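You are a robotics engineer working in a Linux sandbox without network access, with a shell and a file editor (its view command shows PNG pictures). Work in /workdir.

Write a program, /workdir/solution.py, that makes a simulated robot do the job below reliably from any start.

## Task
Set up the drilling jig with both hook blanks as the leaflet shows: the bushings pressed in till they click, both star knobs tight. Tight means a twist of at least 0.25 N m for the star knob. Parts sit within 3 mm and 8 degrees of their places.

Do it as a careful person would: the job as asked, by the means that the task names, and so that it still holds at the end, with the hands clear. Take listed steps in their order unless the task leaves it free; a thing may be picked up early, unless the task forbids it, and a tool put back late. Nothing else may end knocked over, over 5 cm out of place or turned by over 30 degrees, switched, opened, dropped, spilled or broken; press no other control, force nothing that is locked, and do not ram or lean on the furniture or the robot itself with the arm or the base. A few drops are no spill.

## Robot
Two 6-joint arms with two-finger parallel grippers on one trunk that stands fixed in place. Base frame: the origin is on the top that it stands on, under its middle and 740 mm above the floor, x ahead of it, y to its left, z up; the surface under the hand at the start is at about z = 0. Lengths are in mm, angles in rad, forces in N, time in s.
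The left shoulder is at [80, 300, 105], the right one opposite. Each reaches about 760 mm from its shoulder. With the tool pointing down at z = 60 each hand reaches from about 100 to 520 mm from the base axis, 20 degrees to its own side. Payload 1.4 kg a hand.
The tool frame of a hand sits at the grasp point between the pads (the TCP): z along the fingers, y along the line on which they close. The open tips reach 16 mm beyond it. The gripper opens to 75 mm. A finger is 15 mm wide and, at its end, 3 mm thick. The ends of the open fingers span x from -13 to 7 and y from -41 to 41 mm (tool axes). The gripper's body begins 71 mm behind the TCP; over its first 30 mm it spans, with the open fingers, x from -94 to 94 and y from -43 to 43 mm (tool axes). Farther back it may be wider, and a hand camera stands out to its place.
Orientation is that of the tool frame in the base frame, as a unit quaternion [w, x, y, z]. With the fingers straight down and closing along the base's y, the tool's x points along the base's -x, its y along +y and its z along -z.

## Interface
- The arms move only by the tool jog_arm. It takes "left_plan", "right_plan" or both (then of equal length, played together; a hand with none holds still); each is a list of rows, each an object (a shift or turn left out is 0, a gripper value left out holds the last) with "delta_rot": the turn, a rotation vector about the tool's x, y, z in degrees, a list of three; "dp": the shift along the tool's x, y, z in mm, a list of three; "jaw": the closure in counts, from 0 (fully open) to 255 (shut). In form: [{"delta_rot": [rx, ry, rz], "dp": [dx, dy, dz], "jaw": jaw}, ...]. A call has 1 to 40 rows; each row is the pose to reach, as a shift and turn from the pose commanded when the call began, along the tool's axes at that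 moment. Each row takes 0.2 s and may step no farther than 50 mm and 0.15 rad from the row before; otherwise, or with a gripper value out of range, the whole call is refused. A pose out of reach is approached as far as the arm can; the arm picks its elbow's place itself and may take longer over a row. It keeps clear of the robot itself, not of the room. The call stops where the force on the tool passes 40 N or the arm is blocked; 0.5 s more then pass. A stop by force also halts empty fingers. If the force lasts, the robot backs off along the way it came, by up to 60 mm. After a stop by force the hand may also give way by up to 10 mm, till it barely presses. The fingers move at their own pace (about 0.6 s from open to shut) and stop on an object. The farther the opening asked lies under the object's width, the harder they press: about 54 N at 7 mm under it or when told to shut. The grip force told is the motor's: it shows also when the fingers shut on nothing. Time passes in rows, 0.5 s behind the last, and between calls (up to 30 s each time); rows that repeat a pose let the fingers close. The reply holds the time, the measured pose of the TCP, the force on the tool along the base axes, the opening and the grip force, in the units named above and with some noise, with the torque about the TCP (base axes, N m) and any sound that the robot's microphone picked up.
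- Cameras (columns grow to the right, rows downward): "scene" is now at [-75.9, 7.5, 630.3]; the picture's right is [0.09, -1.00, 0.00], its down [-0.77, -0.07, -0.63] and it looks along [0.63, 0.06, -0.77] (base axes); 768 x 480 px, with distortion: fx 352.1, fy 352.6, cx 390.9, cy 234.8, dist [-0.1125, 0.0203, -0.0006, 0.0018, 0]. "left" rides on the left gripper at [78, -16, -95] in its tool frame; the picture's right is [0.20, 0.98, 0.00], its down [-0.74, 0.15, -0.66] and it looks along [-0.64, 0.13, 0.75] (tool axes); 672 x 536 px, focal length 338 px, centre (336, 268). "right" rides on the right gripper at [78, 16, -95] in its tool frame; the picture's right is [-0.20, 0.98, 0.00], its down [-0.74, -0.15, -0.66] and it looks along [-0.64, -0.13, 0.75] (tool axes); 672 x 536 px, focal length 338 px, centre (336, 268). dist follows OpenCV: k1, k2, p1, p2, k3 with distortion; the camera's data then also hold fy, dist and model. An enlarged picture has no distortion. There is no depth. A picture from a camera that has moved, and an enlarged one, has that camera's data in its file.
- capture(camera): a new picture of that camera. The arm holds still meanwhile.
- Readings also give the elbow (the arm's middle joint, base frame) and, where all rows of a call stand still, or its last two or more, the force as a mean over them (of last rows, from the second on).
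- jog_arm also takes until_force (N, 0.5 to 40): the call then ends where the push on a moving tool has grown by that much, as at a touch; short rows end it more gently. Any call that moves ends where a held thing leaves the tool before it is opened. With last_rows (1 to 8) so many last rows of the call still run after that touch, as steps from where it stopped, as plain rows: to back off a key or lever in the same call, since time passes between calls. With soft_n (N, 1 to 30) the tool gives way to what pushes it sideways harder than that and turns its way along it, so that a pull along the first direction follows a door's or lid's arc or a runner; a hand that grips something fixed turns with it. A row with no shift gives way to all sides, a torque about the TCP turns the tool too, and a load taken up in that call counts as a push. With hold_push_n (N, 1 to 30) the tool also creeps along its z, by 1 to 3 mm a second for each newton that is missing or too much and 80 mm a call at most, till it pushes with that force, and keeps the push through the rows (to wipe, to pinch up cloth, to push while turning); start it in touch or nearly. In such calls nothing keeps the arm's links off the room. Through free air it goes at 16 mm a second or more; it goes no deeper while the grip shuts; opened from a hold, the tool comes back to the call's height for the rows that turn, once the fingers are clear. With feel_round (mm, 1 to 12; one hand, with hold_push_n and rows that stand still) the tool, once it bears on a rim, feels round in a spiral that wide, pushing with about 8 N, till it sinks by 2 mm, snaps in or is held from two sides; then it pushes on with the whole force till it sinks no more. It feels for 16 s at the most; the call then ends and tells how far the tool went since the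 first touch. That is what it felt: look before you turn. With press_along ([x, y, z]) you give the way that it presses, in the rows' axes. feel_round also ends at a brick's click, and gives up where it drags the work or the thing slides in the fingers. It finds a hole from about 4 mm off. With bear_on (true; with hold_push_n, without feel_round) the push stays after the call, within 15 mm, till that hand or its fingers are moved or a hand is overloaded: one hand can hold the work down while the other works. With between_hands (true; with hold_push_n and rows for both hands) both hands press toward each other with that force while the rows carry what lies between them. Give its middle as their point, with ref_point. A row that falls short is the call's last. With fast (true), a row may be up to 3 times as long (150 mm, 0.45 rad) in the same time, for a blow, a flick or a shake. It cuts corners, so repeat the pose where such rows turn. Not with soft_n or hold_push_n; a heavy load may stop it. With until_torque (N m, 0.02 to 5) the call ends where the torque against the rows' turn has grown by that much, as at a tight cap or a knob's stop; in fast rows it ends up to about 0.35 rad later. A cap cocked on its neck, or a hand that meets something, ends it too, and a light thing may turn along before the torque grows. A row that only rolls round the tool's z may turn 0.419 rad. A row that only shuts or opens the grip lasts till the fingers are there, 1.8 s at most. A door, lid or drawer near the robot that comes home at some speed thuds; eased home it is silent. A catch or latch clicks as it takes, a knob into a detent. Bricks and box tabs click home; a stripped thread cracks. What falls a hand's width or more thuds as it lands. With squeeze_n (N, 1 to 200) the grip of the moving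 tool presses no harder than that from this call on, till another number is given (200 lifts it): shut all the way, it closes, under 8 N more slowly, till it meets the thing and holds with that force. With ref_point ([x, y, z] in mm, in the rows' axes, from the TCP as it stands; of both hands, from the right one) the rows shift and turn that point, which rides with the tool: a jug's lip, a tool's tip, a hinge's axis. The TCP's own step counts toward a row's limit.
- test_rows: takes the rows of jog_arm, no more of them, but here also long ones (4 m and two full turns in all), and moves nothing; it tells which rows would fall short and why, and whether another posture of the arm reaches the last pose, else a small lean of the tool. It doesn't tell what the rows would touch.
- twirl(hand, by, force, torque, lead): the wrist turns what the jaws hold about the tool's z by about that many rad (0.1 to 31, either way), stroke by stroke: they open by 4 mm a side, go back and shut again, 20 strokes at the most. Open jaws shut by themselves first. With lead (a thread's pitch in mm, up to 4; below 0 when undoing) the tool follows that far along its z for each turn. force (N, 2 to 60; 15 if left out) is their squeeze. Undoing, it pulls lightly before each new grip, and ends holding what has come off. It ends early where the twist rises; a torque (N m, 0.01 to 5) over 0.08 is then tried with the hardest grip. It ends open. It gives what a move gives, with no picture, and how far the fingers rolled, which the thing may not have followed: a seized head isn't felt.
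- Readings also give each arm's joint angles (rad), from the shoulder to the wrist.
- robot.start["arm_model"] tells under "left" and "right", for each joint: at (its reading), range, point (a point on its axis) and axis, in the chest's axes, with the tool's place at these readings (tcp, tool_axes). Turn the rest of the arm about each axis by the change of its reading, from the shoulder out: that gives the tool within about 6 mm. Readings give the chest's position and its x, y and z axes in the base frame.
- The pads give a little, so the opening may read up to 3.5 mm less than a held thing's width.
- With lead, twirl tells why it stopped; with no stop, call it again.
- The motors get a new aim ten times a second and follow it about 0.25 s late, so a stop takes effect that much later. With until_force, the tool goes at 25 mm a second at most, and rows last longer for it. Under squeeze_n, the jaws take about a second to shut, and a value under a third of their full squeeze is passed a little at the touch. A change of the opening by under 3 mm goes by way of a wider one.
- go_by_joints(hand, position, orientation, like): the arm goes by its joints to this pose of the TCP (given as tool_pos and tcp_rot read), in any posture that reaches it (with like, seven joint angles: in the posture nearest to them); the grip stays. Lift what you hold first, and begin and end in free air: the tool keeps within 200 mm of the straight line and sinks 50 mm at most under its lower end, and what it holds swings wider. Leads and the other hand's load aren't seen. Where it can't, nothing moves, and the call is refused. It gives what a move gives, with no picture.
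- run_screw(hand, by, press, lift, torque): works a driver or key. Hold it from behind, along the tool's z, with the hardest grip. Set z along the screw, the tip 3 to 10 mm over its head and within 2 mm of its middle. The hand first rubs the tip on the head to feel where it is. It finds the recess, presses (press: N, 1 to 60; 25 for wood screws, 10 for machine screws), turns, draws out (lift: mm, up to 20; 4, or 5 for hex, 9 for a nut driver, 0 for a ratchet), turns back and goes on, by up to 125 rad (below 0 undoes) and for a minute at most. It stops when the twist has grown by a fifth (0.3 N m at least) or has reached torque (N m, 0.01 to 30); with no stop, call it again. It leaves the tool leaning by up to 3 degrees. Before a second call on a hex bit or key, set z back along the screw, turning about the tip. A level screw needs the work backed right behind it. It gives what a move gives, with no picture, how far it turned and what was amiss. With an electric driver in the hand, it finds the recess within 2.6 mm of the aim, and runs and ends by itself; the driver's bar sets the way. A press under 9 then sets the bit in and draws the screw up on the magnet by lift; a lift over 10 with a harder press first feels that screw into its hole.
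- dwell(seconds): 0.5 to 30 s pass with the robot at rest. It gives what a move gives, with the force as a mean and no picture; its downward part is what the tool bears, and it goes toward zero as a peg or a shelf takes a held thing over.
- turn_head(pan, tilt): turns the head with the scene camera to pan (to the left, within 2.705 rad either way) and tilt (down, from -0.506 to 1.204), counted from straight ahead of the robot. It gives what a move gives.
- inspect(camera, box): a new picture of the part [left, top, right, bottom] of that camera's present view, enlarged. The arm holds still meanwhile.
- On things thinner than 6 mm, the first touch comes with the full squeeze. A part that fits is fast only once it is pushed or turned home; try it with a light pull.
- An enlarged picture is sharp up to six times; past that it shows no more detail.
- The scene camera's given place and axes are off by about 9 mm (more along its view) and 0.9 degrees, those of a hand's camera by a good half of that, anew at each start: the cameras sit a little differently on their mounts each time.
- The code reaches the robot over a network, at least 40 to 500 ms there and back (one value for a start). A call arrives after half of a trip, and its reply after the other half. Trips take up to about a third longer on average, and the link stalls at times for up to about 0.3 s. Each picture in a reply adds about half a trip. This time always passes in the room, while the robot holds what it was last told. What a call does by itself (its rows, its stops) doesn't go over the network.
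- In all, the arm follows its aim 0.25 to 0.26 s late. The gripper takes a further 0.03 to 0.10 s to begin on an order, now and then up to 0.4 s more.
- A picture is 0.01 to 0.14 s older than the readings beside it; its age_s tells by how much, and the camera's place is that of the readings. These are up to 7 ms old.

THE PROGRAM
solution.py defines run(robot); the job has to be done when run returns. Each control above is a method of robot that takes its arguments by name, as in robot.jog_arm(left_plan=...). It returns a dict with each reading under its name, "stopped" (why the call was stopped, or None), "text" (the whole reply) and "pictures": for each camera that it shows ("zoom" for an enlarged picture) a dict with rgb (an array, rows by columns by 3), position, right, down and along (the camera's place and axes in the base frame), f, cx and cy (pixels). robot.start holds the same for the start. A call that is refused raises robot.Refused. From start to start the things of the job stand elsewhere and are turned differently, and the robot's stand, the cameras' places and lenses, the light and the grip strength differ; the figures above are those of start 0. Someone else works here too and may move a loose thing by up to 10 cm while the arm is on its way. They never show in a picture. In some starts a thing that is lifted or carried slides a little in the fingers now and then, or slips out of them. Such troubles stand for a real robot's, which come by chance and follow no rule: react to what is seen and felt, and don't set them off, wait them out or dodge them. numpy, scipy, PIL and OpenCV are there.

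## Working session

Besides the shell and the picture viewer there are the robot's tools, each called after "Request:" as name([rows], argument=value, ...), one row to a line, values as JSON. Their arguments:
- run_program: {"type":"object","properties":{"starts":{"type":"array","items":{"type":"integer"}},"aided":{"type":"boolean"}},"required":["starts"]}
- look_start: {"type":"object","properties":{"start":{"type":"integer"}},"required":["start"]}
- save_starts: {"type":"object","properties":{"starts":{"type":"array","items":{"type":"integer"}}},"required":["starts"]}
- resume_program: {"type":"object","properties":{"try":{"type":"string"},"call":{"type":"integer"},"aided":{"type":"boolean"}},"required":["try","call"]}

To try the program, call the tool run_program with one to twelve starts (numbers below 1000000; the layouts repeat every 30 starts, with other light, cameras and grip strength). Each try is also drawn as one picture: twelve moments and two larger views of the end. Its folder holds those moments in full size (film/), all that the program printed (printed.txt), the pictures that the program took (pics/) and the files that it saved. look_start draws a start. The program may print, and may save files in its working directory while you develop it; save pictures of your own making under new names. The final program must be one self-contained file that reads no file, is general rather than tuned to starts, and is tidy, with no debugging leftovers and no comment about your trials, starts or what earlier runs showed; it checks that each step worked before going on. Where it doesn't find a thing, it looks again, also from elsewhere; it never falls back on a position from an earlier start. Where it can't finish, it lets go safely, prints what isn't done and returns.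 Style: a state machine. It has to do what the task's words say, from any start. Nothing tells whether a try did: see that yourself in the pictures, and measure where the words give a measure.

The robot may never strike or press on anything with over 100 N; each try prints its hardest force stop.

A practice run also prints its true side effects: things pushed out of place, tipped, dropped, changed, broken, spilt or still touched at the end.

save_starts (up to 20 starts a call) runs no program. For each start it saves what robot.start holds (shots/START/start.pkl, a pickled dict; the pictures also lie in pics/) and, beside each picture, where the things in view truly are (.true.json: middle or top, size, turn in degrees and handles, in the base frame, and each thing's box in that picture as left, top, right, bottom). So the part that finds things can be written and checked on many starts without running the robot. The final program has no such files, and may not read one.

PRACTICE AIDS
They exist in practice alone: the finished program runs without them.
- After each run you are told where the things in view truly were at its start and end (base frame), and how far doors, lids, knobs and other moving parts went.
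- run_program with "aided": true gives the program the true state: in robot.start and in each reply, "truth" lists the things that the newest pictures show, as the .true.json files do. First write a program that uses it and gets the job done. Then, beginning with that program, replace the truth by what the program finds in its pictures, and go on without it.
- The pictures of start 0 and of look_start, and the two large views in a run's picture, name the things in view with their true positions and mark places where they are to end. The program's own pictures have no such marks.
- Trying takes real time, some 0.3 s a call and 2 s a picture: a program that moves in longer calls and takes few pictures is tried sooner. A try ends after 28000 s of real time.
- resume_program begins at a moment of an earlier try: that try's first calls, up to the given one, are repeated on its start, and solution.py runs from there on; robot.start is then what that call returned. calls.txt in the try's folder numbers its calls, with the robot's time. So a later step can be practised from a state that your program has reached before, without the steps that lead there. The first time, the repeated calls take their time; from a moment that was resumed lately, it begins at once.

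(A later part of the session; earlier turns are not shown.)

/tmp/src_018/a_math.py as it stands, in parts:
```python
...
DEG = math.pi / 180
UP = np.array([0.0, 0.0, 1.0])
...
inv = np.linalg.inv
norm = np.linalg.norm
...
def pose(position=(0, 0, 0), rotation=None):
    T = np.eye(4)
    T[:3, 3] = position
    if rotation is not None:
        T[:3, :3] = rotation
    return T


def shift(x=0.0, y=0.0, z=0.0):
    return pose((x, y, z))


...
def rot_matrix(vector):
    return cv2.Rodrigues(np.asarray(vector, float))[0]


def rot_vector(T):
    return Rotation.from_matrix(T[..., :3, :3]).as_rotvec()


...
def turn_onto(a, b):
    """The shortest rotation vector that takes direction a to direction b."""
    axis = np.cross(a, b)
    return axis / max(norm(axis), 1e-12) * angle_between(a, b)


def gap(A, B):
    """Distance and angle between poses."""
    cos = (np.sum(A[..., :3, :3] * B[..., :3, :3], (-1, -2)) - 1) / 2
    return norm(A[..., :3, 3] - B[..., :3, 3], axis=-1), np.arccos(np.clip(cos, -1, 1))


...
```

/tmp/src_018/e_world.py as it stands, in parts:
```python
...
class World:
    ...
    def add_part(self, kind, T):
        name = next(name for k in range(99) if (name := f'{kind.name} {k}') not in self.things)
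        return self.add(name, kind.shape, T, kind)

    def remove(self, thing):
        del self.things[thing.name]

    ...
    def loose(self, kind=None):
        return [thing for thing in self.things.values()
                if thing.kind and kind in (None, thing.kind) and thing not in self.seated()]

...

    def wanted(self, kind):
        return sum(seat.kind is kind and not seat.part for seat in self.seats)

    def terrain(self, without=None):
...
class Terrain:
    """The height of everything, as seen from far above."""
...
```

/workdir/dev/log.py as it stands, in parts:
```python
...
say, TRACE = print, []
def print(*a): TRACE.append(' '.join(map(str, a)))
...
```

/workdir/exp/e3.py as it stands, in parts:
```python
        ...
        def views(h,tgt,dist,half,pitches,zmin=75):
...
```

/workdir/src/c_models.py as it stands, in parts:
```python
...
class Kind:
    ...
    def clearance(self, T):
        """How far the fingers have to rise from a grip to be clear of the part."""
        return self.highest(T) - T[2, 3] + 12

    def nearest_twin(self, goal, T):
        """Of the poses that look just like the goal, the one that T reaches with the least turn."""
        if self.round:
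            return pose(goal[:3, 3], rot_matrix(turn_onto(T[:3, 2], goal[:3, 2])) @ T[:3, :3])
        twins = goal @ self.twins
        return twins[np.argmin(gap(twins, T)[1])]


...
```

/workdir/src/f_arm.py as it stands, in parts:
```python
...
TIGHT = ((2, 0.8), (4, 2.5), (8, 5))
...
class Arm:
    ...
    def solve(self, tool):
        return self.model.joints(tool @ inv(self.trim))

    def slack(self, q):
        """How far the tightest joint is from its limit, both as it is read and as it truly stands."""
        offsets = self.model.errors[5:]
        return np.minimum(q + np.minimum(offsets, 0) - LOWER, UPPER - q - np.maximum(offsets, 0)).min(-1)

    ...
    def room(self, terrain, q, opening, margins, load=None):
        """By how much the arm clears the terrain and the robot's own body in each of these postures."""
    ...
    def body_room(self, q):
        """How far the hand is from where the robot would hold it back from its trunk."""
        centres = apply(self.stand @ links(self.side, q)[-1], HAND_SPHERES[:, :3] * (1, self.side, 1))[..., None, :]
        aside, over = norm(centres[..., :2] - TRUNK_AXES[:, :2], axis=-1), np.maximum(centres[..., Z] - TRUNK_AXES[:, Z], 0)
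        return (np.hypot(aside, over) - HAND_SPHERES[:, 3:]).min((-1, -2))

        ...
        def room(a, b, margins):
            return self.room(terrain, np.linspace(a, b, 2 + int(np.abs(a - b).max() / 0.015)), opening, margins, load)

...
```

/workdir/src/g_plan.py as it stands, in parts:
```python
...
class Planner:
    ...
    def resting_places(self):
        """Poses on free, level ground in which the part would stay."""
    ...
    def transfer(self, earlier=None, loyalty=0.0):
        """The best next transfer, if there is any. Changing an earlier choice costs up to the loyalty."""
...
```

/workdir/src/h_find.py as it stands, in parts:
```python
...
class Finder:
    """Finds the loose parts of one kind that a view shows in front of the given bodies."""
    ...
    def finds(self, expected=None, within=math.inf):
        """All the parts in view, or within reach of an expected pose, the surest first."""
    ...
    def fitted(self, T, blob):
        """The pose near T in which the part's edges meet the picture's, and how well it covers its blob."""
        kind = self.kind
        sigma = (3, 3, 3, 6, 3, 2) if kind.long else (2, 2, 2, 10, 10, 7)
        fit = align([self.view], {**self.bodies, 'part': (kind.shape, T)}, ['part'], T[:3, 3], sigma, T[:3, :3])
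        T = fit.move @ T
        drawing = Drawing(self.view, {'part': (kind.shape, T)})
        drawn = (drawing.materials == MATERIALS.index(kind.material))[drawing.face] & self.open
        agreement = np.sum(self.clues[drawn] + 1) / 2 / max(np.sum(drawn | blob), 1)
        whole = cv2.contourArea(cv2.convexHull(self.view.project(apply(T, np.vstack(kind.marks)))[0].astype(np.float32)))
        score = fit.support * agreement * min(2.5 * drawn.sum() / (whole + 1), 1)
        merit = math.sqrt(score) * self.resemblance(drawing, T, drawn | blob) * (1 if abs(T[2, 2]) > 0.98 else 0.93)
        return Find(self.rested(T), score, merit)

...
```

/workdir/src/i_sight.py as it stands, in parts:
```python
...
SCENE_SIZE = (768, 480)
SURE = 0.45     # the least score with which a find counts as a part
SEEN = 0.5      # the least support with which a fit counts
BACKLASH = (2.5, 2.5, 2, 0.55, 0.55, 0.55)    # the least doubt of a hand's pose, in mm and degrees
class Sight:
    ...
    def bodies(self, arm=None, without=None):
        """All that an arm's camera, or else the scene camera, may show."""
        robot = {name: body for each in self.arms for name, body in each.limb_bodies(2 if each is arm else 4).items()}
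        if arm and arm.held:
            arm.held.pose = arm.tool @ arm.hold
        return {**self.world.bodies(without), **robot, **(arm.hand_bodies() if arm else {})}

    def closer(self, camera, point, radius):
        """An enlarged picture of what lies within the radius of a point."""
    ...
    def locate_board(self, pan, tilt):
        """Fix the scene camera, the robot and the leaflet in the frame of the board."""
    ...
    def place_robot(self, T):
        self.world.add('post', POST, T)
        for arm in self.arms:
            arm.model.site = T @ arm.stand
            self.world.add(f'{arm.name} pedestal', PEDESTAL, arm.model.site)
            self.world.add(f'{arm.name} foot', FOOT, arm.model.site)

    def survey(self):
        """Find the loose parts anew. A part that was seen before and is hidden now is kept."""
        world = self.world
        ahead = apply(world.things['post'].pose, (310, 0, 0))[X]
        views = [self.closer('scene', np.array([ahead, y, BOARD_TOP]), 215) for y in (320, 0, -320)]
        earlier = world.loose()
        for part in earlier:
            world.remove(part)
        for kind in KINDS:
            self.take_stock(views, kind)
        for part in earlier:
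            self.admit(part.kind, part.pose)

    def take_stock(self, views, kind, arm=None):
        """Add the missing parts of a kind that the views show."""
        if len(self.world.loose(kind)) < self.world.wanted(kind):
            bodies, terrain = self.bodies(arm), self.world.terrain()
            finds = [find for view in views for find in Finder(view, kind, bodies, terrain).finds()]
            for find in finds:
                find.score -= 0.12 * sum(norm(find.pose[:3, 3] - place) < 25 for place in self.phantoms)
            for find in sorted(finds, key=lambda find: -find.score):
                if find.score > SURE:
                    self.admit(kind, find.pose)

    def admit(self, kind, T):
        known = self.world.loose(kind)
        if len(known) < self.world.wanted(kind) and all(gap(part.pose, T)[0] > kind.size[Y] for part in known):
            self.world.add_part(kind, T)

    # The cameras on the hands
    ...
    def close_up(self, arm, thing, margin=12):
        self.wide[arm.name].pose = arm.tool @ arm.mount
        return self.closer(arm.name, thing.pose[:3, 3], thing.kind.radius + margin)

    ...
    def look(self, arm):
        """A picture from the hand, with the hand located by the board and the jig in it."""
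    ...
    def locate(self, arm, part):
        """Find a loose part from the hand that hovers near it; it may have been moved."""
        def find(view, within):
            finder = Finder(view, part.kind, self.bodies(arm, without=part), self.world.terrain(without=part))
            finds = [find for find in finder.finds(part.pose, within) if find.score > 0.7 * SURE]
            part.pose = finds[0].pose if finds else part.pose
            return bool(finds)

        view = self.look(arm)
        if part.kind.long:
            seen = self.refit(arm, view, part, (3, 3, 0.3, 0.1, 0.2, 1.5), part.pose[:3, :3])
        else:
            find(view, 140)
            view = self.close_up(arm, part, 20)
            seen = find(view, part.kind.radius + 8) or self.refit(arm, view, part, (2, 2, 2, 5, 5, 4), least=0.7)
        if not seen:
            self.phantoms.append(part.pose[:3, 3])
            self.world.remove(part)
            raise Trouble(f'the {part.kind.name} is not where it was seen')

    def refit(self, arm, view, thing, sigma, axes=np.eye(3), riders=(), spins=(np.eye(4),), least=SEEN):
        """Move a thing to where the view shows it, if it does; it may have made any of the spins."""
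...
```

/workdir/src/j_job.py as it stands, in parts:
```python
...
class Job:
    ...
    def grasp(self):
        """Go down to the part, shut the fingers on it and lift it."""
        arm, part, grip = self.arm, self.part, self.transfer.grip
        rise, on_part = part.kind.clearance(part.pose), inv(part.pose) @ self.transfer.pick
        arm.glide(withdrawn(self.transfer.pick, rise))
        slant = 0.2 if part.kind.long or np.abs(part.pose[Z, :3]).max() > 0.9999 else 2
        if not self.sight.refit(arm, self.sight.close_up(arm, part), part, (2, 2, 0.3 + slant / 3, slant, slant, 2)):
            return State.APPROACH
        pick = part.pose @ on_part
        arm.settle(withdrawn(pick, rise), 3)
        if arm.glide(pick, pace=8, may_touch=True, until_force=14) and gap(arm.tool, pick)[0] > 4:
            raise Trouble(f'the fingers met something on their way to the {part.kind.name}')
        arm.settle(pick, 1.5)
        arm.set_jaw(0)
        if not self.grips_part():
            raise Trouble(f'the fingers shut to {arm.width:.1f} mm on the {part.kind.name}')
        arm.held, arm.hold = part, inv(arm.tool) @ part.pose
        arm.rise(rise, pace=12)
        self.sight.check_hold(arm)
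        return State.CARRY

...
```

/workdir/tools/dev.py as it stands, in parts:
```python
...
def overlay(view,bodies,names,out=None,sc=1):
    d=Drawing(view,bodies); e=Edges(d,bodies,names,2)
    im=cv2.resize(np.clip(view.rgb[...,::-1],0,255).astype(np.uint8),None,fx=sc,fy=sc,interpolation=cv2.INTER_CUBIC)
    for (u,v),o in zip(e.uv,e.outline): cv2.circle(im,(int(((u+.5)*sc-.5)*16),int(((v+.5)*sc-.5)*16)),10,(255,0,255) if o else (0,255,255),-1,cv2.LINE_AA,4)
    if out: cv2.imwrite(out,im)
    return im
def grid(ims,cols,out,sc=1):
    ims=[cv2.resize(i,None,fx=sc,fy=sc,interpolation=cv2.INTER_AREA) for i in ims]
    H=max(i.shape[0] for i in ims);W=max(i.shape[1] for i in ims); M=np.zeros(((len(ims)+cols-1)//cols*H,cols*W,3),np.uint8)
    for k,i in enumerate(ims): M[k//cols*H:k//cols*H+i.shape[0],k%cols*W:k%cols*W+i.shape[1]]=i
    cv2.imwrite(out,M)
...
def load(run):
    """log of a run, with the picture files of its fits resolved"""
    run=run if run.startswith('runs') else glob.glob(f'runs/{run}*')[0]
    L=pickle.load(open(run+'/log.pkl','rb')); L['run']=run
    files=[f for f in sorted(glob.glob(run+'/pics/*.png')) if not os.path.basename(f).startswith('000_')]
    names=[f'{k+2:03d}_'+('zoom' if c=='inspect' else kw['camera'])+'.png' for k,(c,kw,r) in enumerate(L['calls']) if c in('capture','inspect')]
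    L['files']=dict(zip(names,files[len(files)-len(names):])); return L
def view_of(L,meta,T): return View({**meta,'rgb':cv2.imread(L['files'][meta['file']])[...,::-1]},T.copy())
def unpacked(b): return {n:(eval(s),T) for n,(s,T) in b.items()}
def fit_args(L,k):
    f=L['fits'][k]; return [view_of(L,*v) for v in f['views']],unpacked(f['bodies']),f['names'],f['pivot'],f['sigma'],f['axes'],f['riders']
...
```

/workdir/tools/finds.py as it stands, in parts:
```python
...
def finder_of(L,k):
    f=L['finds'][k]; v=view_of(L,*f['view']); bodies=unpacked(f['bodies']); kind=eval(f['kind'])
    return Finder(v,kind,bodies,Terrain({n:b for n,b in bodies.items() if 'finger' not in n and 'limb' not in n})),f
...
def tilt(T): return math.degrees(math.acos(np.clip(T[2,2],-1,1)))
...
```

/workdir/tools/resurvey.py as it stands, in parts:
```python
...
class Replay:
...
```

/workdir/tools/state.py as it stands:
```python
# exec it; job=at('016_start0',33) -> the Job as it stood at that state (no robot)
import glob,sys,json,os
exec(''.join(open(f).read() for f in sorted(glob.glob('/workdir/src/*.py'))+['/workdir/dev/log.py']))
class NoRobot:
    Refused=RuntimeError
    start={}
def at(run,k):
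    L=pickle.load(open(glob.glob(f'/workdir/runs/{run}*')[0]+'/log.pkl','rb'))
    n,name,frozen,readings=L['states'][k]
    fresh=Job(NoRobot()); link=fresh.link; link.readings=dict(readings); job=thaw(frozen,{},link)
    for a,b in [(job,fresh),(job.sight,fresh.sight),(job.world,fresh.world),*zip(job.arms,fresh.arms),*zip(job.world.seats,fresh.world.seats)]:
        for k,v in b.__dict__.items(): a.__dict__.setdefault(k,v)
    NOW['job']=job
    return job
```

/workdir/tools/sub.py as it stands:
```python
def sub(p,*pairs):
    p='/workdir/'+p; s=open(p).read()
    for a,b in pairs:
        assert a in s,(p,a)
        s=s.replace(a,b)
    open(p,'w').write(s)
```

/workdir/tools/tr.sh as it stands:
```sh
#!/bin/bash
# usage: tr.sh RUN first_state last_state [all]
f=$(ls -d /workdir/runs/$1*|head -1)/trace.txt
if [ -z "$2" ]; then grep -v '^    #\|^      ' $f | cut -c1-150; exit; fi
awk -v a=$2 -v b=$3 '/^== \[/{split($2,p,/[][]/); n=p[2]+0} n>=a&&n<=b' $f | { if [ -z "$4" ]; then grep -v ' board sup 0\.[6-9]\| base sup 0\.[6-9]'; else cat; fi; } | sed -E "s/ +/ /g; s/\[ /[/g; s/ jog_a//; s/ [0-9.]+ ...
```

View /tmp/m.png

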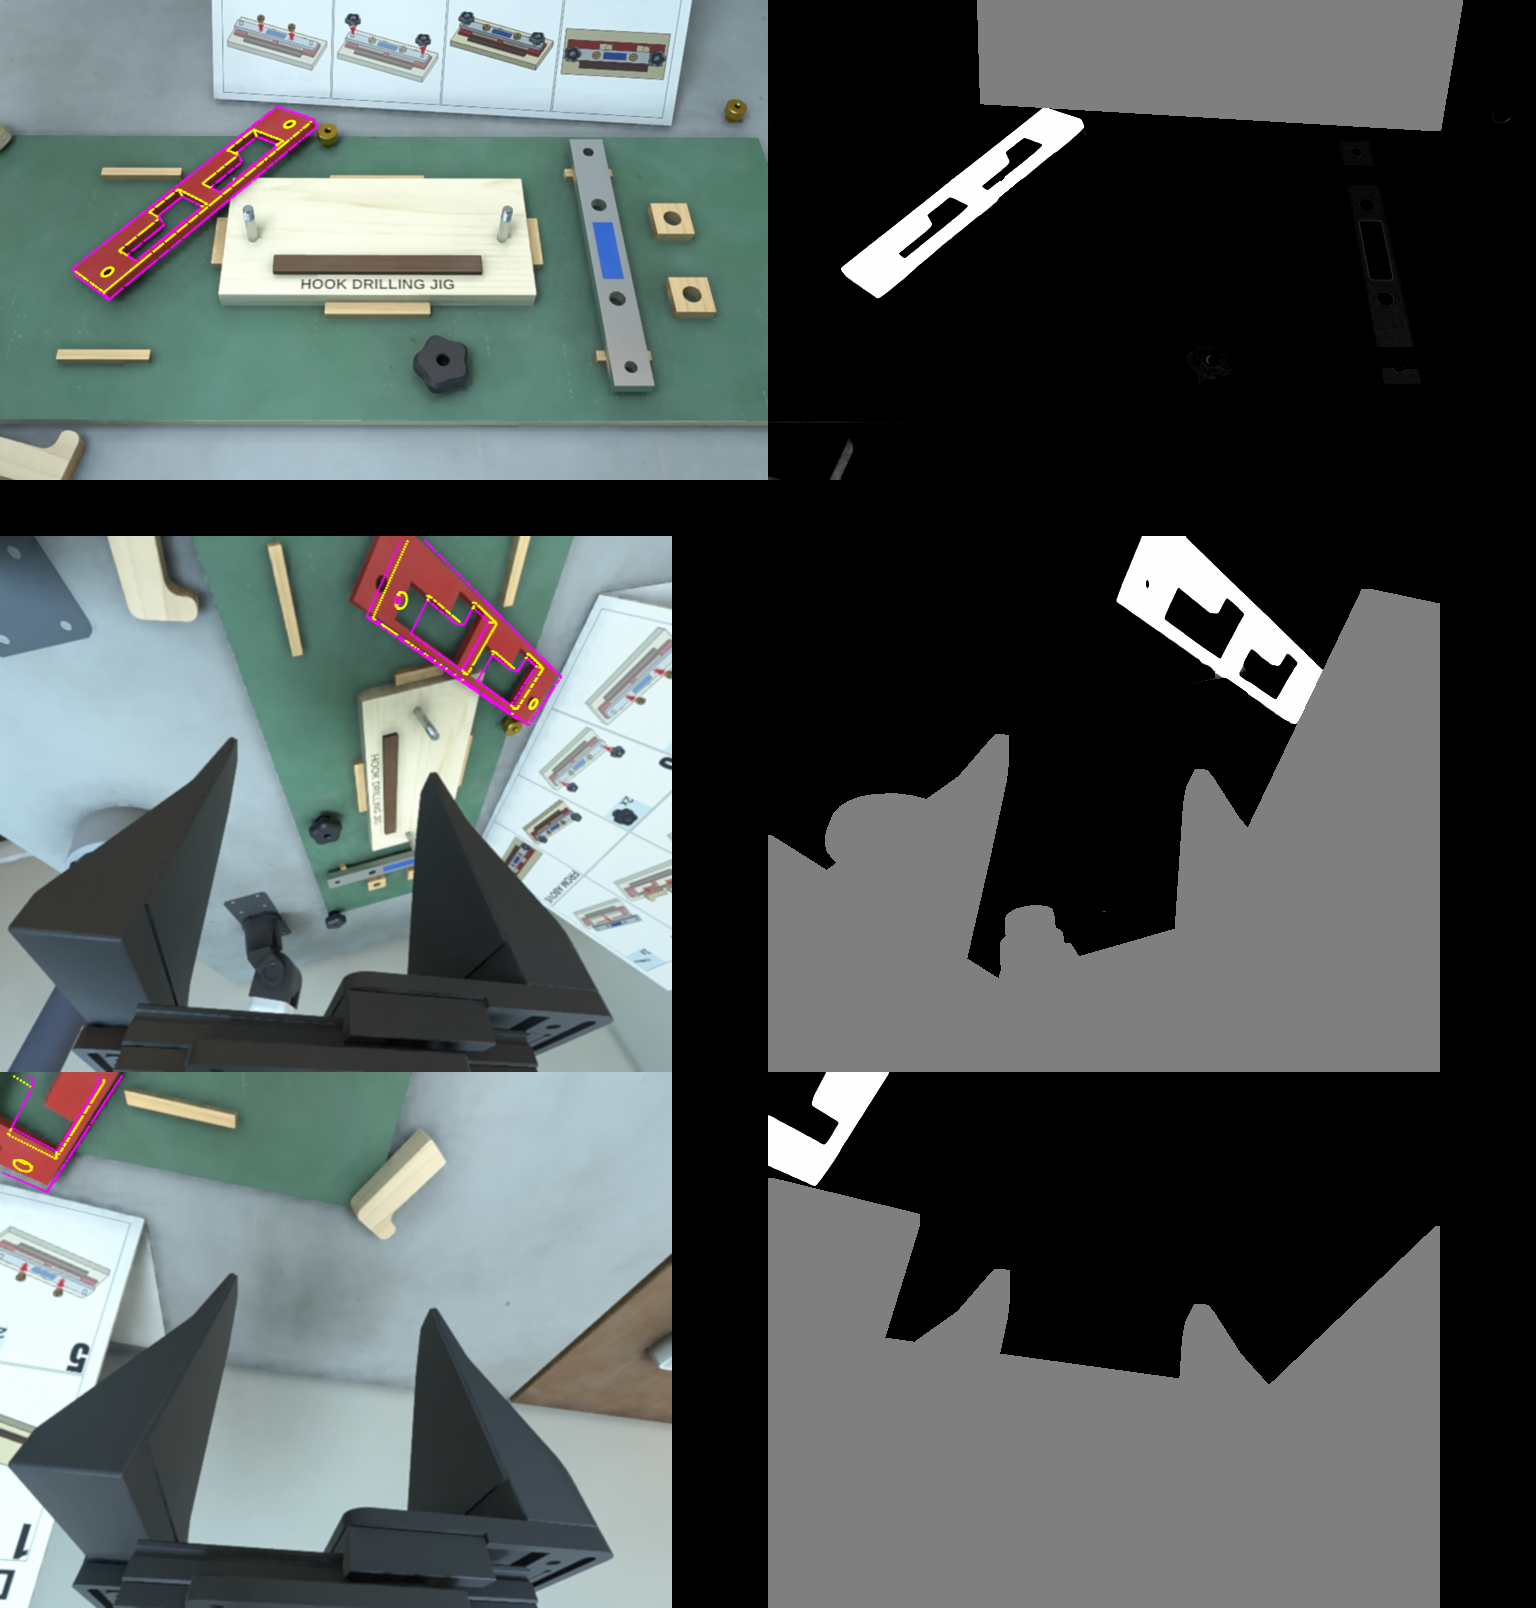

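```bash
cd /workdir && python - <<'E'
exec(open('tools/sub.py').read())
sub('src/h_find.py',("sigma = (3, 3, 3, 6, 3, 2) if kind.long","sigma = (7, 4, 4, 8, 4, 3) if kind.long"))
sub('src/i_sight.py',("""        view = self.look(arm)
        if part.kind.long:
            seen = self.refit(arm, view, part, (3, 3, 0.3, 0.1, 0.2, 1.5), part.pose[:3, :3])
        else:
            find(view, 140)
            view = self.close_up(arm, part, 20)
            seen = find(view, part.kind.radius + 8) or self.refit(arm, view, part, (2, 2, 2, 5, 5, 4), least=0.7)
        if not seen:
""","""        view = self.look(arm)
        seen = find(view, 140)
        if not part.kind.long:
            view = self.close_up(arm, part, 20)
            seen = find(view, part.kind.radius + 8)
        if not (seen or self.refit(arm, view, part, (2, 2, 2, 5, 5, 4), least=0.7)):
"""))
sub('src/j_job.py',("slant = 0.2 if part.kind.long or np.abs(part.pose[Z, :3]).max() > 0.9999 else 2","slant = 0.2 if np.abs(part.pose[Z, :3]).max() > 0.9999 else 2"))
E
cat > /tmp/t2.py <<'E'
exec(open('/workdir/tools/finds.py').read().split("if __name__")[0])
L=load('018_start13'); ims=[]
for k in (15,16,17,35,44):
    F,f=finder_of(L,k); out=F.finds(); print(k,[(round(o.score,2),o.pose[:3,3].round(1),(Rotation.from_matrix(o.pose[:3,:3]).as_euler('ZYX')/DEG).round()) for o in out])
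    if k==16: P=out[0].pose
    if k>17: out=F.finds(P,140); print('  exp',[(round(o.score,2),o.pose[:3,3].round(1),(Rotation.from_matrix(o.pose[:3,:3]).as_euler('ZYX')/DEG).round()) for o in out])
E
cat > /tmp/t.py <<'E'
exec(open('/workdir/tools/finds.py').read().split("if __name__")[0])
ims=[]
for r in sys.argv[1:]:
    L=load(r)
    for k,f in enumerate(L['fits']):
        n=f['names'][0]
        if n.startswith(('nest plate','guide bar')) and np.allclose(f['sigma'][:2],3):
            views,bodies,*_=fit_args(L,k); kind=PLATE if 'nest' in n else BAR; T=bodies.pop(n)[1]; old=f['move']@T
            F=Finder(views[0],kind,bodies,Terrain({n:b for n,b in bodies.items() if 'finger' not in n and 'limb' not in n})); t=time.time(); out=F.finds(T,140)
            print(r,k,n,f"old {f['support']:.2f} {time.time()-t:.0f}s",[(round(float(o.score),2),(inv(old)@kind.nearest_twin(o.pose,old))[:3,3].round(1),(rot_vector(inv(old)@kind.nearest_twin(o.pose,old))/DEG).round(1)) for o in out],flush=True)
E
export OMP_NUM_THREADS=1; (python /tmp/t2.py > /tmp/a.txt 2>&1 & python /tmp/t.py 018_start8 018_start4 018_start9 018_start14 018_start16 016_start0 > /tmp/b.txt 2>&1; wait); cat /tmp/a.txt /tmp/b.txt
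```

```text
15 [(np.float64(0.91), array([ 54.6, 145.7,  26.7]), array([-42.,  -1., -23.]))]
16 [(np.float64(0.92), array([ 54.8, 145.7,  26.2]), array([-42.,  -1., -23.]))]
17 []
35 [(np.float64(0.86), array([ 55.6, 145.9,  25.2]), array([-41.,  -0., -22.]))]
  exp [(np.float64(0.88), array([ 55.7, 145.9,  25.1]), array([-41.,  -0., -22.]))]
44 [(np.float64(0.19), array([ 56.5, 146.8,  28.1]), array([-41.,  -2., -23.]))]
  exp [(np.float64(0.21), array([ 56.2, 145.3,  25.8]), array([-41.,  -0., -24.]))]
018_start8 187 nest plate 0 old 0.87 1s [(0.52, array([ 0., -0.,  0.]), array([ 0. ,  0.2, -0. ]))]
018_start8 559 guide bar 0 old 0.93 2s [(0.95, array([-0.1, -0. ,  0.1]), array([0. , 0.1, 0. ]))]
018_start4 151 nest plate 0 old 0.81 1s [(0.59, array([0. , 0. , 0.1]), array([0. , 0.1, 0. ]))]
018_start4 229 guide bar 0 old 0.96 2s [(0.97, array([ 0.3, -0.1, -0.3]), array([ 0. ,  0.1, -0.1]))]
018_start4 255 guide bar 0 old 0.76 2s [(0.9, array([-0.4,  0.2,  0.5]), array([ 2.2,  0.1, -0.1]))]
018_start4 257 guide bar 0 old 0.94 2s [(0.91, array([-0.5,  0.5,  0.9]), array([ 2.3,  0.4, -0.2]))]
018_start9 229 nest plate 0 old 0.77 2s [(0.6, array([ 0.1,  0. , -0.1]), array([ 0., -0.,  0.]))]
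018_start9 313 guide bar 0 old 0.89 2s [(0.93, array([-0.1, -0.1,  0.1]), array([ 0. ,  0.1, -0. ]))]
018_start14 151 nest plate 0 old 0.75 2s [(0.78, array([-0., -0.,  0.]), array([ 0. , -0.2,  0. ]))]
018_start14 302 guide bar 0 old 0.96 2s [(0.97, array([ 0., -0.,  0.]), array([ 0. ,  0. , -0.1]))]
018_start14 374 guide bar 0 old 0.95 2s [(0.96, array([ 0.2, -0. , -0.2]), array([ 0. , -0.1, -0. ]))]
018_start16 181 nest plate 0 old 0.86 1s [(0.65, array([ 0.2,  0. , -0.2]), array([0. , 0.1, 0. ]))]
018_start16 322 guide bar 0 old 0.93 2s [(0.94, array([ 0.2, -0. , -0.2]), array([-0. ,  0.1, -0. ]))]
016_start0 163 nest plate 0 old 0.48 1s [(0.46, array([-3.2, -1.3,  5.3]), array([0. , 1.5, 0.5]))]
```

```bash
cd /workdir && tools/tr.sh 018_start14 | sed -n '/knob/p' | head -20; tools/tr.sh 018_start14 0 200 | grep "find.*knob" | head -40
```

```text
== [56] call 232 t410 APPROACH left knob right lean 0 cost 0.1 final True
== [57] call 235 t414 GRASP left knob right lean -0 cost 0.1 final True
== [58] call 241 t425 CARRY left knob 
== [59] call 243 t430 INSERT left knob 
== [60] call 254 t448 CHECK left knob 
== [61] call 256 t448 CHOOSE left knob 
== [62] call 256 t448 RUN_DOWN left knob 
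 knob left knob 32.20132469929538 False counted 71.40037112658729 seen [10.33 98.45 73.13]
== [63] call 336 t606 RUN_DOWN left knob 
 knob left knob 8.63937979737193 False counted 71.41515493521149 seen [11.3  98.54 70.27]
== [64] call 357 t650 CHOOSE left knob 
== [65] call 357 t650 SEARCH right knob 
== [66] call 361 t661 CHOOSE right knob 
== [67] call 361 t661 APPROACH right knob right lean -38 cost 19.3 final False
approach: the star knob is not where it was seen
== [68] call 364 t668 RECOVER right knob 
== [69] call 366 t675 SURVEY right knob 
== [70] call 370 t680 CHOOSE right knob 
== [71] call 370 t680 SEARCH right knob 
== [72] call 372 t686 CHOOSE right knob 
 find12 018 star knob
 find13 019 star knob
 find14 020 star knob 1.6s | 0.86 [-9.6 -283.1 23.4] t0 y35
 find31 154 star knob
 find32 155 star knob
 find33 156 star knob 1.5s | 0.88 [-9.6 -283. 23.5] t0 y36
 find38 235 star knob 1.6s | 0.90 [-9.8 -283.3 23.4] t0 y35
 find39 236 star knob 2.5s | 0.72 [-9.9 -283.2 23.5] t0 y34
 find40 360 star knob 1.7s | 0.40 [-142.7 -241.6 19.6] t91 y90
 find41 362 star knob 2.7s | 0.46 [-141.3 -265.9 12.9] t0 y28 | 0.27 [-283.4 -259.7 20. ] t100 y7
 find42 364 star knob 1.7s | 0.17 [-139.8 -263.7 23.9] t19 y32
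 find43 365 star knob 2.5s | 0.27 [-139.3 -265.5 28.8] t131 y20
 find44 369 star knob
 find45 370 star knob
 find46 371 star knob
 find47 373 star knob 1.8s | 0.45 [-141.6 -238.6 29.8] t93 y91
 find48 375 star knob 1.7s | 0.38 [-144.1 -266.8 17.7] t17 y42
 find49 376 star knob 1.9s | 0.29 [-141. -268. 26.8] t130 y20
 find50 379 star knob
 find51 380 star knob
 find52 381 star knob
 find53 383 star knob
 find54 385 star knob 2.7s | 0.47 [-130.2 -262.5 33.4] t120 y25 | 0.32 [-293.7 -263.3 18.2] t78 y-19
 find55 388 star knob 1.7s | 0.75 [-260. 65.9 65.2] t16 y0
 find56 390 star knob
 find57 391 star knob
 find58 394 star knob
 find59 395 star knob
 find60 396 star knob
 find61 398 star knob
 find62 400 star knob 2.7s | 0.53 [-129.8 -262.5 33.3] t123 y24 | 0.24 [-287. -263.7 20.2] t78 y-85
 find63 403 star knob 1.7s | 0.77 [-259.9 66. 65. ] t18 y0
 find64 405 star knob
 find65 406 star knob
 find66 409 star knob
 find67 410 star knob
 find68 411 star knob
 find69 413 star knob
 find70 415 star knob 2.7s | 0.32 [-289.4 -263.8 19.2] t78 y-8 | 0.31 [-140.6 -262. 26.2] t163 y177
 find71 418 star knob 1.6s | 0.71 [-250.7 58.8 75.1] t133 y42
```

```bash
cd /workdir && cat > /tmp/t.py <<'E'
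src=open('/workdir/tools/resurvey.py').read().split("for r in sys.argv[1:]:")[0]
exec(src); exec(open('/workdir/tools/finds.py').read().split("if __name__")[0].split('\n',2)[2])
L=load('018_start14'); job=Job(Replay(L)); job.sight.locate_board(0,.86); W=job.world.bodies(); ims=[]
for k in (40,41,42,43,48,49,54,55):
    f=L['finds'][k]; v=view_of(L,*f['view']); bodies=unpacked(f['bodies']); bodies.update({n:b for n,b in W.items() if 'foot' in n or 'pedestal' in n or n=='post'})
    F=Finder(v,KNOB,bodies,Terrain({n:b for n,b in bodies.items() if 'finger' not in n and 'limb' not in n})); a0=f['args']
    out=F.finds(*((pose(a0[0]),a0[1]) if a0 and np.ndim(a0[0])==1 else a0))
    print(k,[(round(float(o.score),2),o.pose[:3,3].round(1),round(tilt(o.pose)),o.pose[:3,2].round(2)) for o in out])
    im=overlay(v,{**bodies,'p':(KNOB.shape,out[0].pose)},['p']) if out else v.rgb[...,::-1].astype(np.uint8)
    ims.append(im)
    if k in(41,43,49): ims.append(cv2.cvtColor(((F.clues+1)*127).astype(np.uint8),cv2.COLOR_GRAY2BGR))
grid(ims,4,'/tmp/m.png',.7)
E
OMP_NUM_THREADS=1 python /tmp/t.py
```

```text
40 [(0.29, array([-146.3, -230.5,   30.7]), 47, array([-0.04, -0.73,  0.68])), (0.24, array([-147.5, -235. ,   26.4]), 0, array([ 0., -0.,  1.]))]
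41 [(0.35, array([-285. , -259.3,   20.9]), 101, array([-0.3 , -0.94, -0.18])), (0.28, array([-132.3, -262.8,   32.9]), 128, array([-0.76, -0.19, -0.62]))]
42 [(0.25, array([-139.7, -263.6,   23.6]), 20, array([-0.07, -0.33,  0.94])), (0.19, array([-139.7, -263.6,   23.6]), 20, array([-0.07, -0.33,  0.94]))]
43 [(0.65, array([-137.6, -265.2,   21.5]), 99, array([-0.98, -0.1 , -0.15]))]
48 [(0.51, array([-143.7, -267.8,   22.4]), 108, array([ 0.93,  0.18, -0.31]))]
49 [(0.35, array([-141. , -268.7,   25.4]), 131, array([-0.75, -0.03, -0.66]))]
54 [(0.31, array([-285.1, -258. ,   20.8]), 101, array([-0.33, -0.93, -0.18])), (0.28, array([-132.2, -262.5,   32.4]), 129, array([-0.76, -0.15, -0.63]))]
55 []
```

View /tmp/m.png

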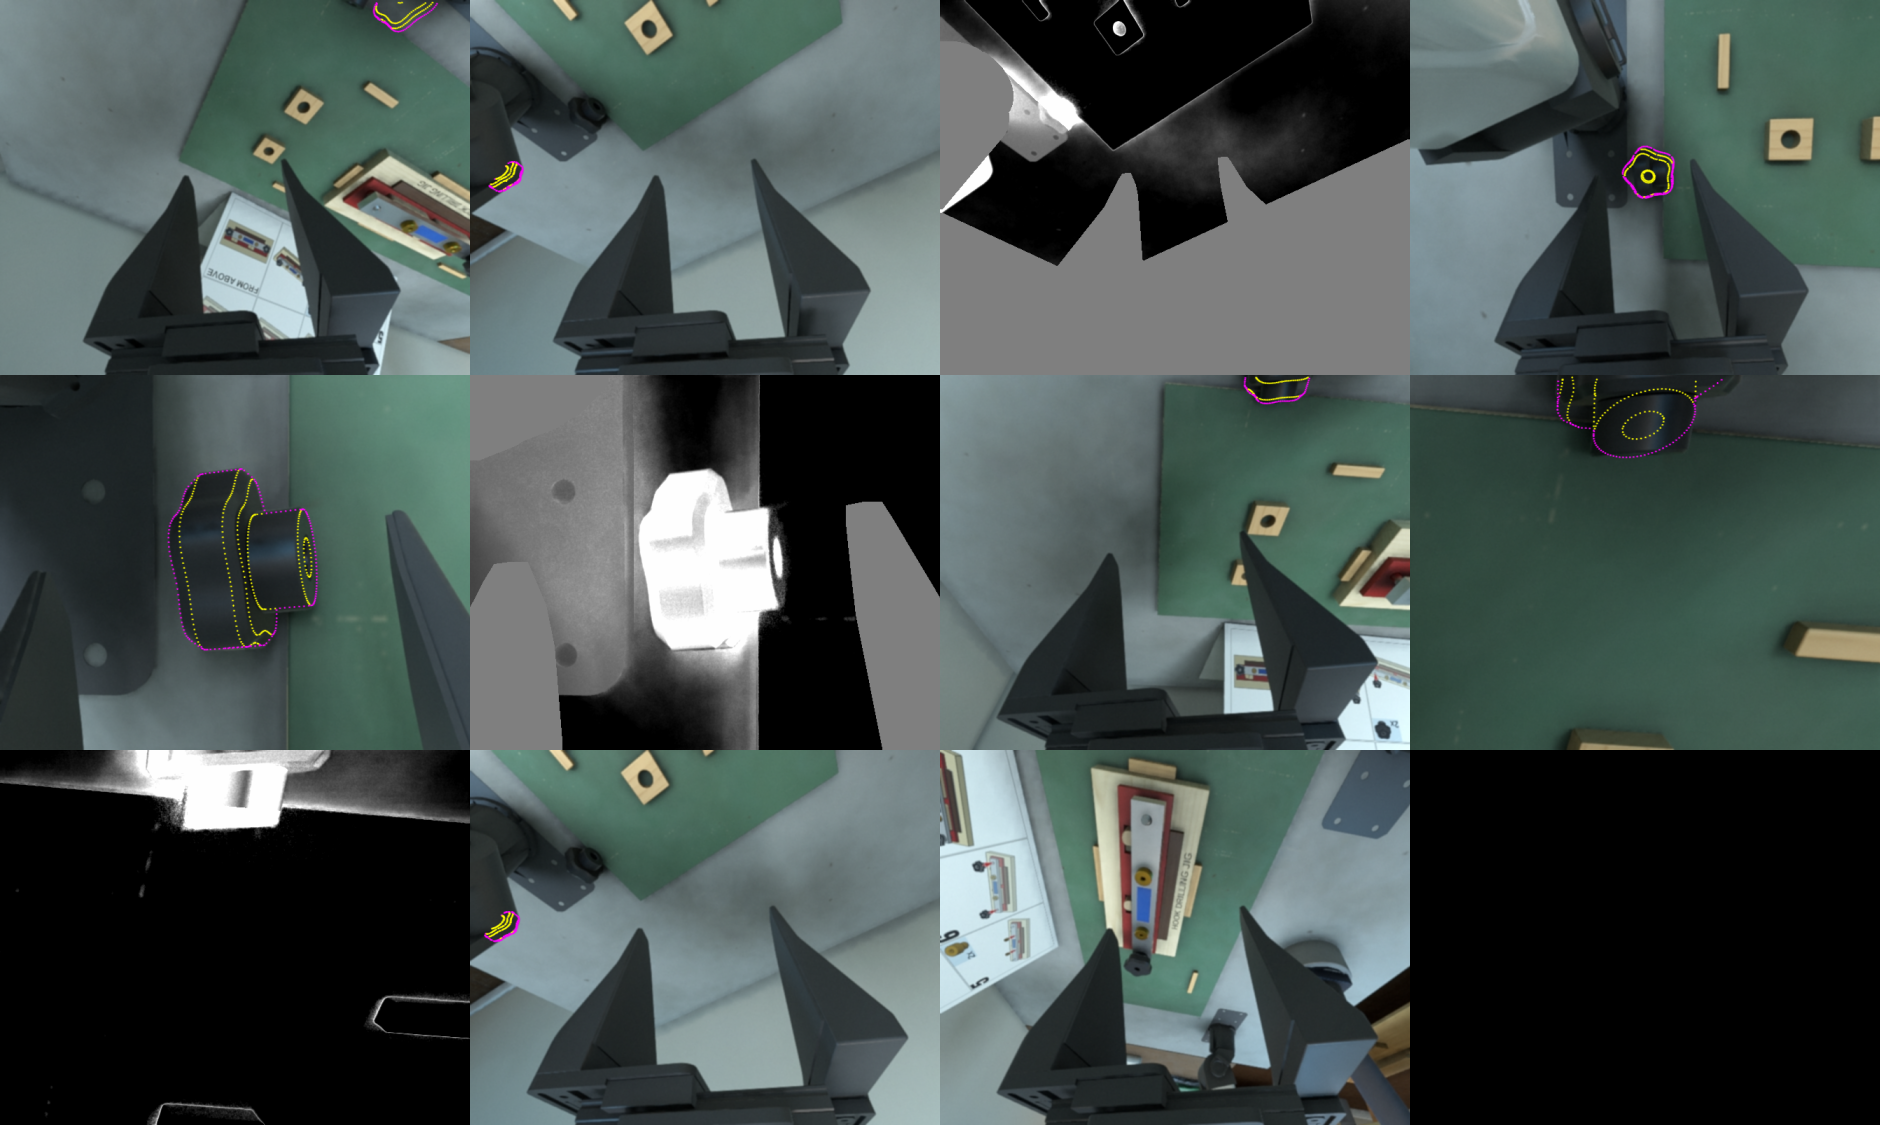

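```bash
cd /workdir && python - <<'E'
exec(open('tools/sub.py').read())
sub('src/i_sight.py',("""SURE = 0.45     # the least score with which a find counts as a part
""","""FAINT, FAIR, SURE = 0.2, 0.42, 0.65     # scores of a find
"""),
("""        for part in earlier:
            self.admit(part.kind, part.pose)
""","""        for part in earlier:
            if self.is_missing(part.kind, part.pose):
                world.add_part(part.kind, part.pose)
"""),
("""        \"\"\"Add the missing parts of a kind that the views show.\"\"\"
        if len(self.world.loose(kind)) < self.world.wanted(kind):
            bodies, terrain = self.bodies(arm), self.world.terrain()
            finds = [find for view in views for find in Finder(view, kind, bodies, terrain).finds()]
            for find in finds:
                find.score -= 0.12 * sum(norm(find.pose[:3, 3] - place) < 25 for place in self.phantoms)
            for find in sorted(finds, key=lambda find: -find.score):
                if find.score > SURE:
                    self.admit(kind, find.pose)

    def admit(self, kind, T):
        known = self.world.loose(kind)
        if len(known) < self.world.wanted(kind) and all(gap(part.pose, T)[0] > kind.size[Y] for part in known):
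            self.world.add_part(kind, T)
""","""        \"\"\"Add the missing parts of a kind that the views show, after a closer look at any doubtful one.\"\"\"
        def finds(view, *near):
            return Finder(view, kind, self.bodies(arm), self.world.terrain()).finds(*near)

        def trust(find):
            return find.score - 0.12 * sum(norm(find.pose[:3, 3] - place) < 25 for place in self.phantoms)

        found = [find for view in views if self.world.missing(kind) for find in finds(view)]
        for find in sorted(found, key=trust, reverse=True):
            if trust(find) > FAINT and self.is_missing(kind, find.pose):
                if find.score < SURE:
                    view = self.closer(arm.name if arm else 'scene', find.pose[:3, 3], kind.radius + 25)
                    find = max([find, *finds(view, find.pose, kind.radius + 8)], key=trust)
                if trust(find) > FAIR:
                    self.world.add_part(kind, find.pose)

    def is_missing(self, kind, T):
        \"\"\"Whether a part at this pose is one that is needed and not known yet.\"\"\"
        return self.world.missing(kind) and all(gap(part.pose, T)[0] > kind.size[Y] for part in self.world.loose(kind))
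"""),
("if find.score > 0.7 * SURE]","if find.score > 0.75 * FAIR]"))
sub('src/e_world.py',("""    def wanted(self, kind):
        return sum(seat.kind is kind and not seat.part for seat in self.seats)
""","""    def missing(self, kind):
        return len(self.loose(kind)) < sum(seat.kind is kind and not seat.part for seat in self.seats)
"""))
E
grep -n "wanted\|SURE" src/*.py
cat > /tmp/t.py <<'E'
exec(open('/workdir/tools/state.py').read())
def show(job,part,seat):
    t=time.time(); P=Planner(job.world,job.arms,part,seat); tr=P.transfer()
    say(part.name,f'{time.time()-t:.1f}s',None if not tr else (tr.arm.name,'cost',round(tr.cost,1),'final',tr.final,'pinch',tr.grip.pinch.centre,'pick',tr.pick[:3,3],'z',tr.pick[:3,2],'y',tr.pick[:3,1],'put',tr.put[:3,3],tr.put[:3,2]))
job=at('018_start14',66); job.sight.place_robot(shift(-258,-97.5)if 0 else job.world.things['post'].pose); say(job.world.things['post'].pose[:3,3])
for p in job.world.loose(KNOB): job.world.remove(p)
z=np.array([-.98,-.1,-.15]); z/=norm(z)
part=job.world.add_part(KNOB,pose((-137.6,-265.2,21.5),rot_matrix(turn_onto(UP,z)))); show(job,part,job.world.seats[-1])
job=at('018_start13',8); job.sight.place_robot(job.world.things['post'].pose)
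part=job.world.add_part(PLATE,pose((54.7,145.7,26.4),Rotation.from_euler('ZYX',(-42,-1,-23),degrees=True).as_matrix())); show(job,part,job.world.seats[0])
say(len(list(Planner(job.world,job.arms,part,job.world.seats[0]).resting_places())))
E
OMP_NUM_THREADS=1 python /tmp/t.py; python -c "
import json
print([ (o['name'],o['centre']) for o in json.load(open('/workdir/shots/14/pics/000_scene.true.json'))['things'] if 'board' in o['name']])"
```

```text
src/i_sight.py:7:FAINT, FAIR, SURE = 0.2, 0.42, 0.65     # scores of a find
src/i_sight.py:91:                if find.score < SURE:
src/j_job.py:416:        wanted, turned, ended = depth / LEAD, 0.0, False
src/j_job.py:421:            angles = np.arange(0, min((len(stroke) - 2) * STROKE_STEP, wanted - turned) + step, step)
src/j_job.py:428:            if ended or turned > wanted - step:
[-245.08  109.68    0.  ]
star knob 1 1.7s None
nest plate 0 0.2s ('left', 'cost', np.float64(23.4), 'final', False, 'pinch', (45, 0, 0), 'pick', array([ 90.54, 121.77,  41.75]), 'z', array([-0.15, -0.39, -0.91]), 'y', array([ 0.62,  0.68, -0.39]), 'put', array([-12.84, 253.54,  30.86]), array([ 0.11, -0.07, -0.99]))
12
[('jig build board', [258.0, -102.0, 11.0])]
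```

```bash
cd /workdir && cat > /tmp/t.py <<'E'
exec(open('/workdir/tools/state.py').read())
def show(job,part,seat):
    t=time.time(); P=Planner(job.world,job.arms,part,seat); tr=P.transfer()
    say(part.name,f'{time.time()-t:.1f}s',None if not tr else (tr.arm.name,'cost',round(tr.cost,1),'final',tr.final,'pinch',tr.grip.pinch.centre,'pick',tr.pick[:3,3],'z',tr.pick[:3,2],'y',tr.pick[:3,1],'put',tr.put[:3,3],tr.put[:3,2])); return P
job=at('018_start14',66); old=[a.model.site.copy() for a in job.arms]; job.sight.place_robot(shift(-258,102))
for a,o in zip(job.arms,old): a.model.errors[:3]+=(o-a.model.site)[:3,3]; say(a.model.errors[:3])
for p in job.world.loose(KNOB): job.world.remove(p)
z=np.array([-.98,-.1,-.15]); z/=norm(z)
part=job.world.add_part(KNOB,pose((-137.6,-265.2,21.5),rot_matrix(turn_onto(UP,z)))); P=show(job,part,job.world.seats[-1])
arm=job.arms[1]; tools=((part.pose@KNOB.twins)[:,None]@P.tools); steep=-tools[...,2,2]; askew=np.abs(tools[...,2,1])
for tw,g in np.argwhere((steep>.6)&(askew<.35)):
    T=tools[tw,g]; q=arm.solve(T); hi=arm.solve(shift(z=KNOB.clearance(part.pose))@T)
    if g<48 and g%2==0: say(tw,g,'z',T[:3,2],'x',T[:3,0],f'cost {P.costs[g]:.1f} onward {P.onward[1,g]:.1f} slack {arm.slack(q):.2f} {arm.slack(hi):.2f} body {arm.body_room(q):.0f} {arm.body_room(hi):.0f} room {arm.room(P.terrain,q[None],53,TIGHT)[0]:.1f}',q)
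E
OMP_NUM_THREADS=1 python /tmp/t.py
```

```text
[7.03 1.49 0.81]
[ 6.32 -3.68 -1.16]
star knob 1 1.8s None
0 8 z [ 0.61  0.15 -0.78] x [-0.78 -0.03 -0.62] cost 0.0 onward 18.7 slack -0.01 -0.03 body -53 -41 room -131.6 [-1.84 -0.55  2.68  1.38  1.01 -2.07]
0 10 z [ 0.39  0.14 -0.91] x [-0.91 -0.07 -0.4 ] cost 0.0 onward 29.7 slack 0.26 0.12 body -42 -31 room -116.4 [-1.34 -0.73  2.66  1.24  1.17 -1.48]
0 12 z [ 0.14  0.12 -0.98] x [-0.98 -0.1  -0.15] cost 0.0 onward 29.4 slack 0.35 0.21 body -30 -21 room -111.9 [-0.88 -0.66  2.63  1.15  1.41 -1.02]
0 14 z [-0.12  0.09 -0.99] x [-0.99 -0.13  0.11] cost 0.0 onward 29.8 slack 0.37 0.22 body -20 -13 room -40.6 [-0.59 -0.43  2.58  1.13  1.58 -0.75]
0 16 z [-0.37  0.05 -0.93] x [-0.92 -0.15  0.36] cost 0.0 onward 30.9 slack 0.36 0.20 body -10 -7 room -20.0 [-0.42 -0.15  2.51  1.14  1.69 -0.57]
0 18 z [-0.6   0.01 -0.8 ] x [-0.79 -0.15  0.59] cost 0.0 onward 34.1 slack 0.32 0.17 body -3 -2 room -10.8 [-0.32  0.14  2.42  1.18  1.76 -0.44]
0 20 z [-0.78 -0.03 -0.62] x [-0.61 -0.15  0.78] cost 0.0 onward 38.2 slack 0.25 0.12 body 0 1 room -26.7 [-0.25  0.42  2.33  1.25  1.81 -0.35]
1 8 z [ 0.64 -0.12 -0.76] x [-0.77 -0.18 -0.61] cost 0.0 onward 18.7 slack -0.49 -0.49 body -76 -61 room -142.2 [-2.25 -0.83  2.78  1.56  1.   -2.55]
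1 10 z [ 0.42 -0.16 -0.89] x [-0.91 -0.15 -0.4 ] cost 0.0 onward 29.7 slack 0.24 0.17 body -58 -45 room -138.0 [-1.11 -1.25  2.75  1.26  1.29 -1.2 ]
1 12 z [ 0.17 -0.19 -0.97] x [-0.98 -0.1  -0.15] cost 0.0 onward 29.4 slack 0.33 0.25 body -43 -33 room -124.4 [-0.41 -0.98  2.72  1.15  1.7  -0.54]
1 14 z [-0.09 -0.21 -0.97] x [-0.99 -0.05  0.1 ] cost 0.0 onward 29.8 slack 0.39 0.25 body -29 -23 room -99.6 [-0.24 -0.6   2.66  1.1   1.82 -0.32]
1 16 z [-0.35 -0.22 -0.91] x [-0.94  0.01  0.35] cost 0.0 onward 30.9 slack 0.40 0.24 body -16 -14 room -41.5 [-0.19 -0.24  2.57  1.1   1.87 -0.2 ]
1 18 z [-0.58 -0.21 -0.79] x [-0.81  0.07  0.58] cost 0.0 onward 34.1 slack 0.35 0.20 body -6 -6 room -30.8 [-0.17  0.1   2.47  1.15  1.89 -0.11]
1 20 z [-0.77 -0.18 -0.61] x [-0.64  0.12  0.76] cost 0.0 onward 38.2 slack 0.28 0.14 body 0 0 room -36.9 [-0.18  0.4   2.36  1.23  1.91 -0.04]
10 28 z [-0.78 -0.03 -0.62] x [ 0.61  0.15 -0.78] cost 0.0 onward 35.2 slack -0.68 -0.68 body -30 -22 room -37.9 [-0.39  0.03  2.45  1.49  1.92  2.7 ]
10 30 z [-0.6   0.01 -0.8 ] x [ 0.79  0.15 -0.59] cost 0.0 onward 32.0 slack -0.48 -0.47 body -39 -29 room -75.4 [-0.55 -0.26  2.53  1.42  1.9   2.5 ]
10 32 z [-0.37  0.05 -0.93] x [ 0.92  0.15 -0.36] cost 0.0 onward 30.5 slack -0.16 -0.16 body -48 -36 room -114.1 [-0.82 -0.54  2.6   1.36  1.83  2.19]
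10 34 z [-0.12  0.09 -0.99] x [ 0.99  0.13 -0.11] cost 0.0 onward 29.8 slack 0.20 0.07 body -55 -44 room -129.9 [-1.27 -0.72  2.65  1.3   1.68  1.72]
10 36 z [ 0.14  0.12 -0.98] x [0.98 0.1  0.15] cost 0.0 onward 29.4 slack 0.25 0.11 body -59 -51 room -135.3 [-1.79 -0.68  2.7   1.25  1.48  1.21]
10 38 z [ 0.39  0.14 -0.91] x [0.91 0.07 0.4 ] cost 0.0 onward 29.7 slack 0.30 0.13 body -61 -57 room -141.3 [-2.16 -0.44  2.71  1.2   1.34  0.81]
10 40 z [ 0.61  0.15 -0.78] x [0.78 0.03 0.62] cost 0.0 onward 17.6 slack 0.21 0.18 body -61 -60 room -147.9 [-2.38 -0.1   2.7   1.14  1.27  0.55]
11 28 z [-0.77 -0.18 -0.61] x [ 0.64 -0.12 -0.76] cost 0.0 onward 35.2 slack -1.11 -1.11 body -43 -34 room -50.8 [-0.17 -0.01  2.5   1.49  1.91 -3.17]
11 30 z [-0.58 -0.21 -0.79] x [ 0.81 -0.07 -0.58] cost 0.0 onward 32.0 slack -0.98 -0.97 body -56 -44 room -121.2 [-0.21 -0.35  2.6   1.45  1.92  3.  ]
11 32 z [-0.35 -0.22 -0.91] x [ 0.94 -0.01 -0.35] cost 0.0 onward 30.5 slack -0.76 -0.75 body -68 -53 room -135.7 [-0.35 -0.74  2.68  1.44  1.92  2.78]
11 34 z [-0.09 -0.21 -0.97] x [ 0.99  0.05 -0.1 ] cost 0.0 onward 29.8 slack -0.10 -0.10 body -75 -61 room -140.1 [-0.92 -1.14  2.74  1.4   1.8   2.12]
11 36 z [ 0.17 -0.19 -0.97] x [0.98 0.1  0.15] cost 0.0 onward 29.4 slack 0.14 0.04 body -81 -71 room -145.4 [-2.2  -1.09  2.78  1.36  1.34  0.83]
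11 38 z [ 0.42 -0.16 -0.89] x [0.91 0.15 0.4 ] cost 0.0 onward 29.7 slack 0.00 0.00 body -78 -75 room -151.3 [-2.58 -0.66  2.81  1.26  1.23  0.36]
11 40 z [ 0.64 -0.12 -0.76] x [0.77 0.18 0.61] cost 0.0 onward 17.6 slack -0.09 -0.09 body -73 -73 room -157.3 [-2.67 -0.2   2.78  1.13  1.19  0.17]
```

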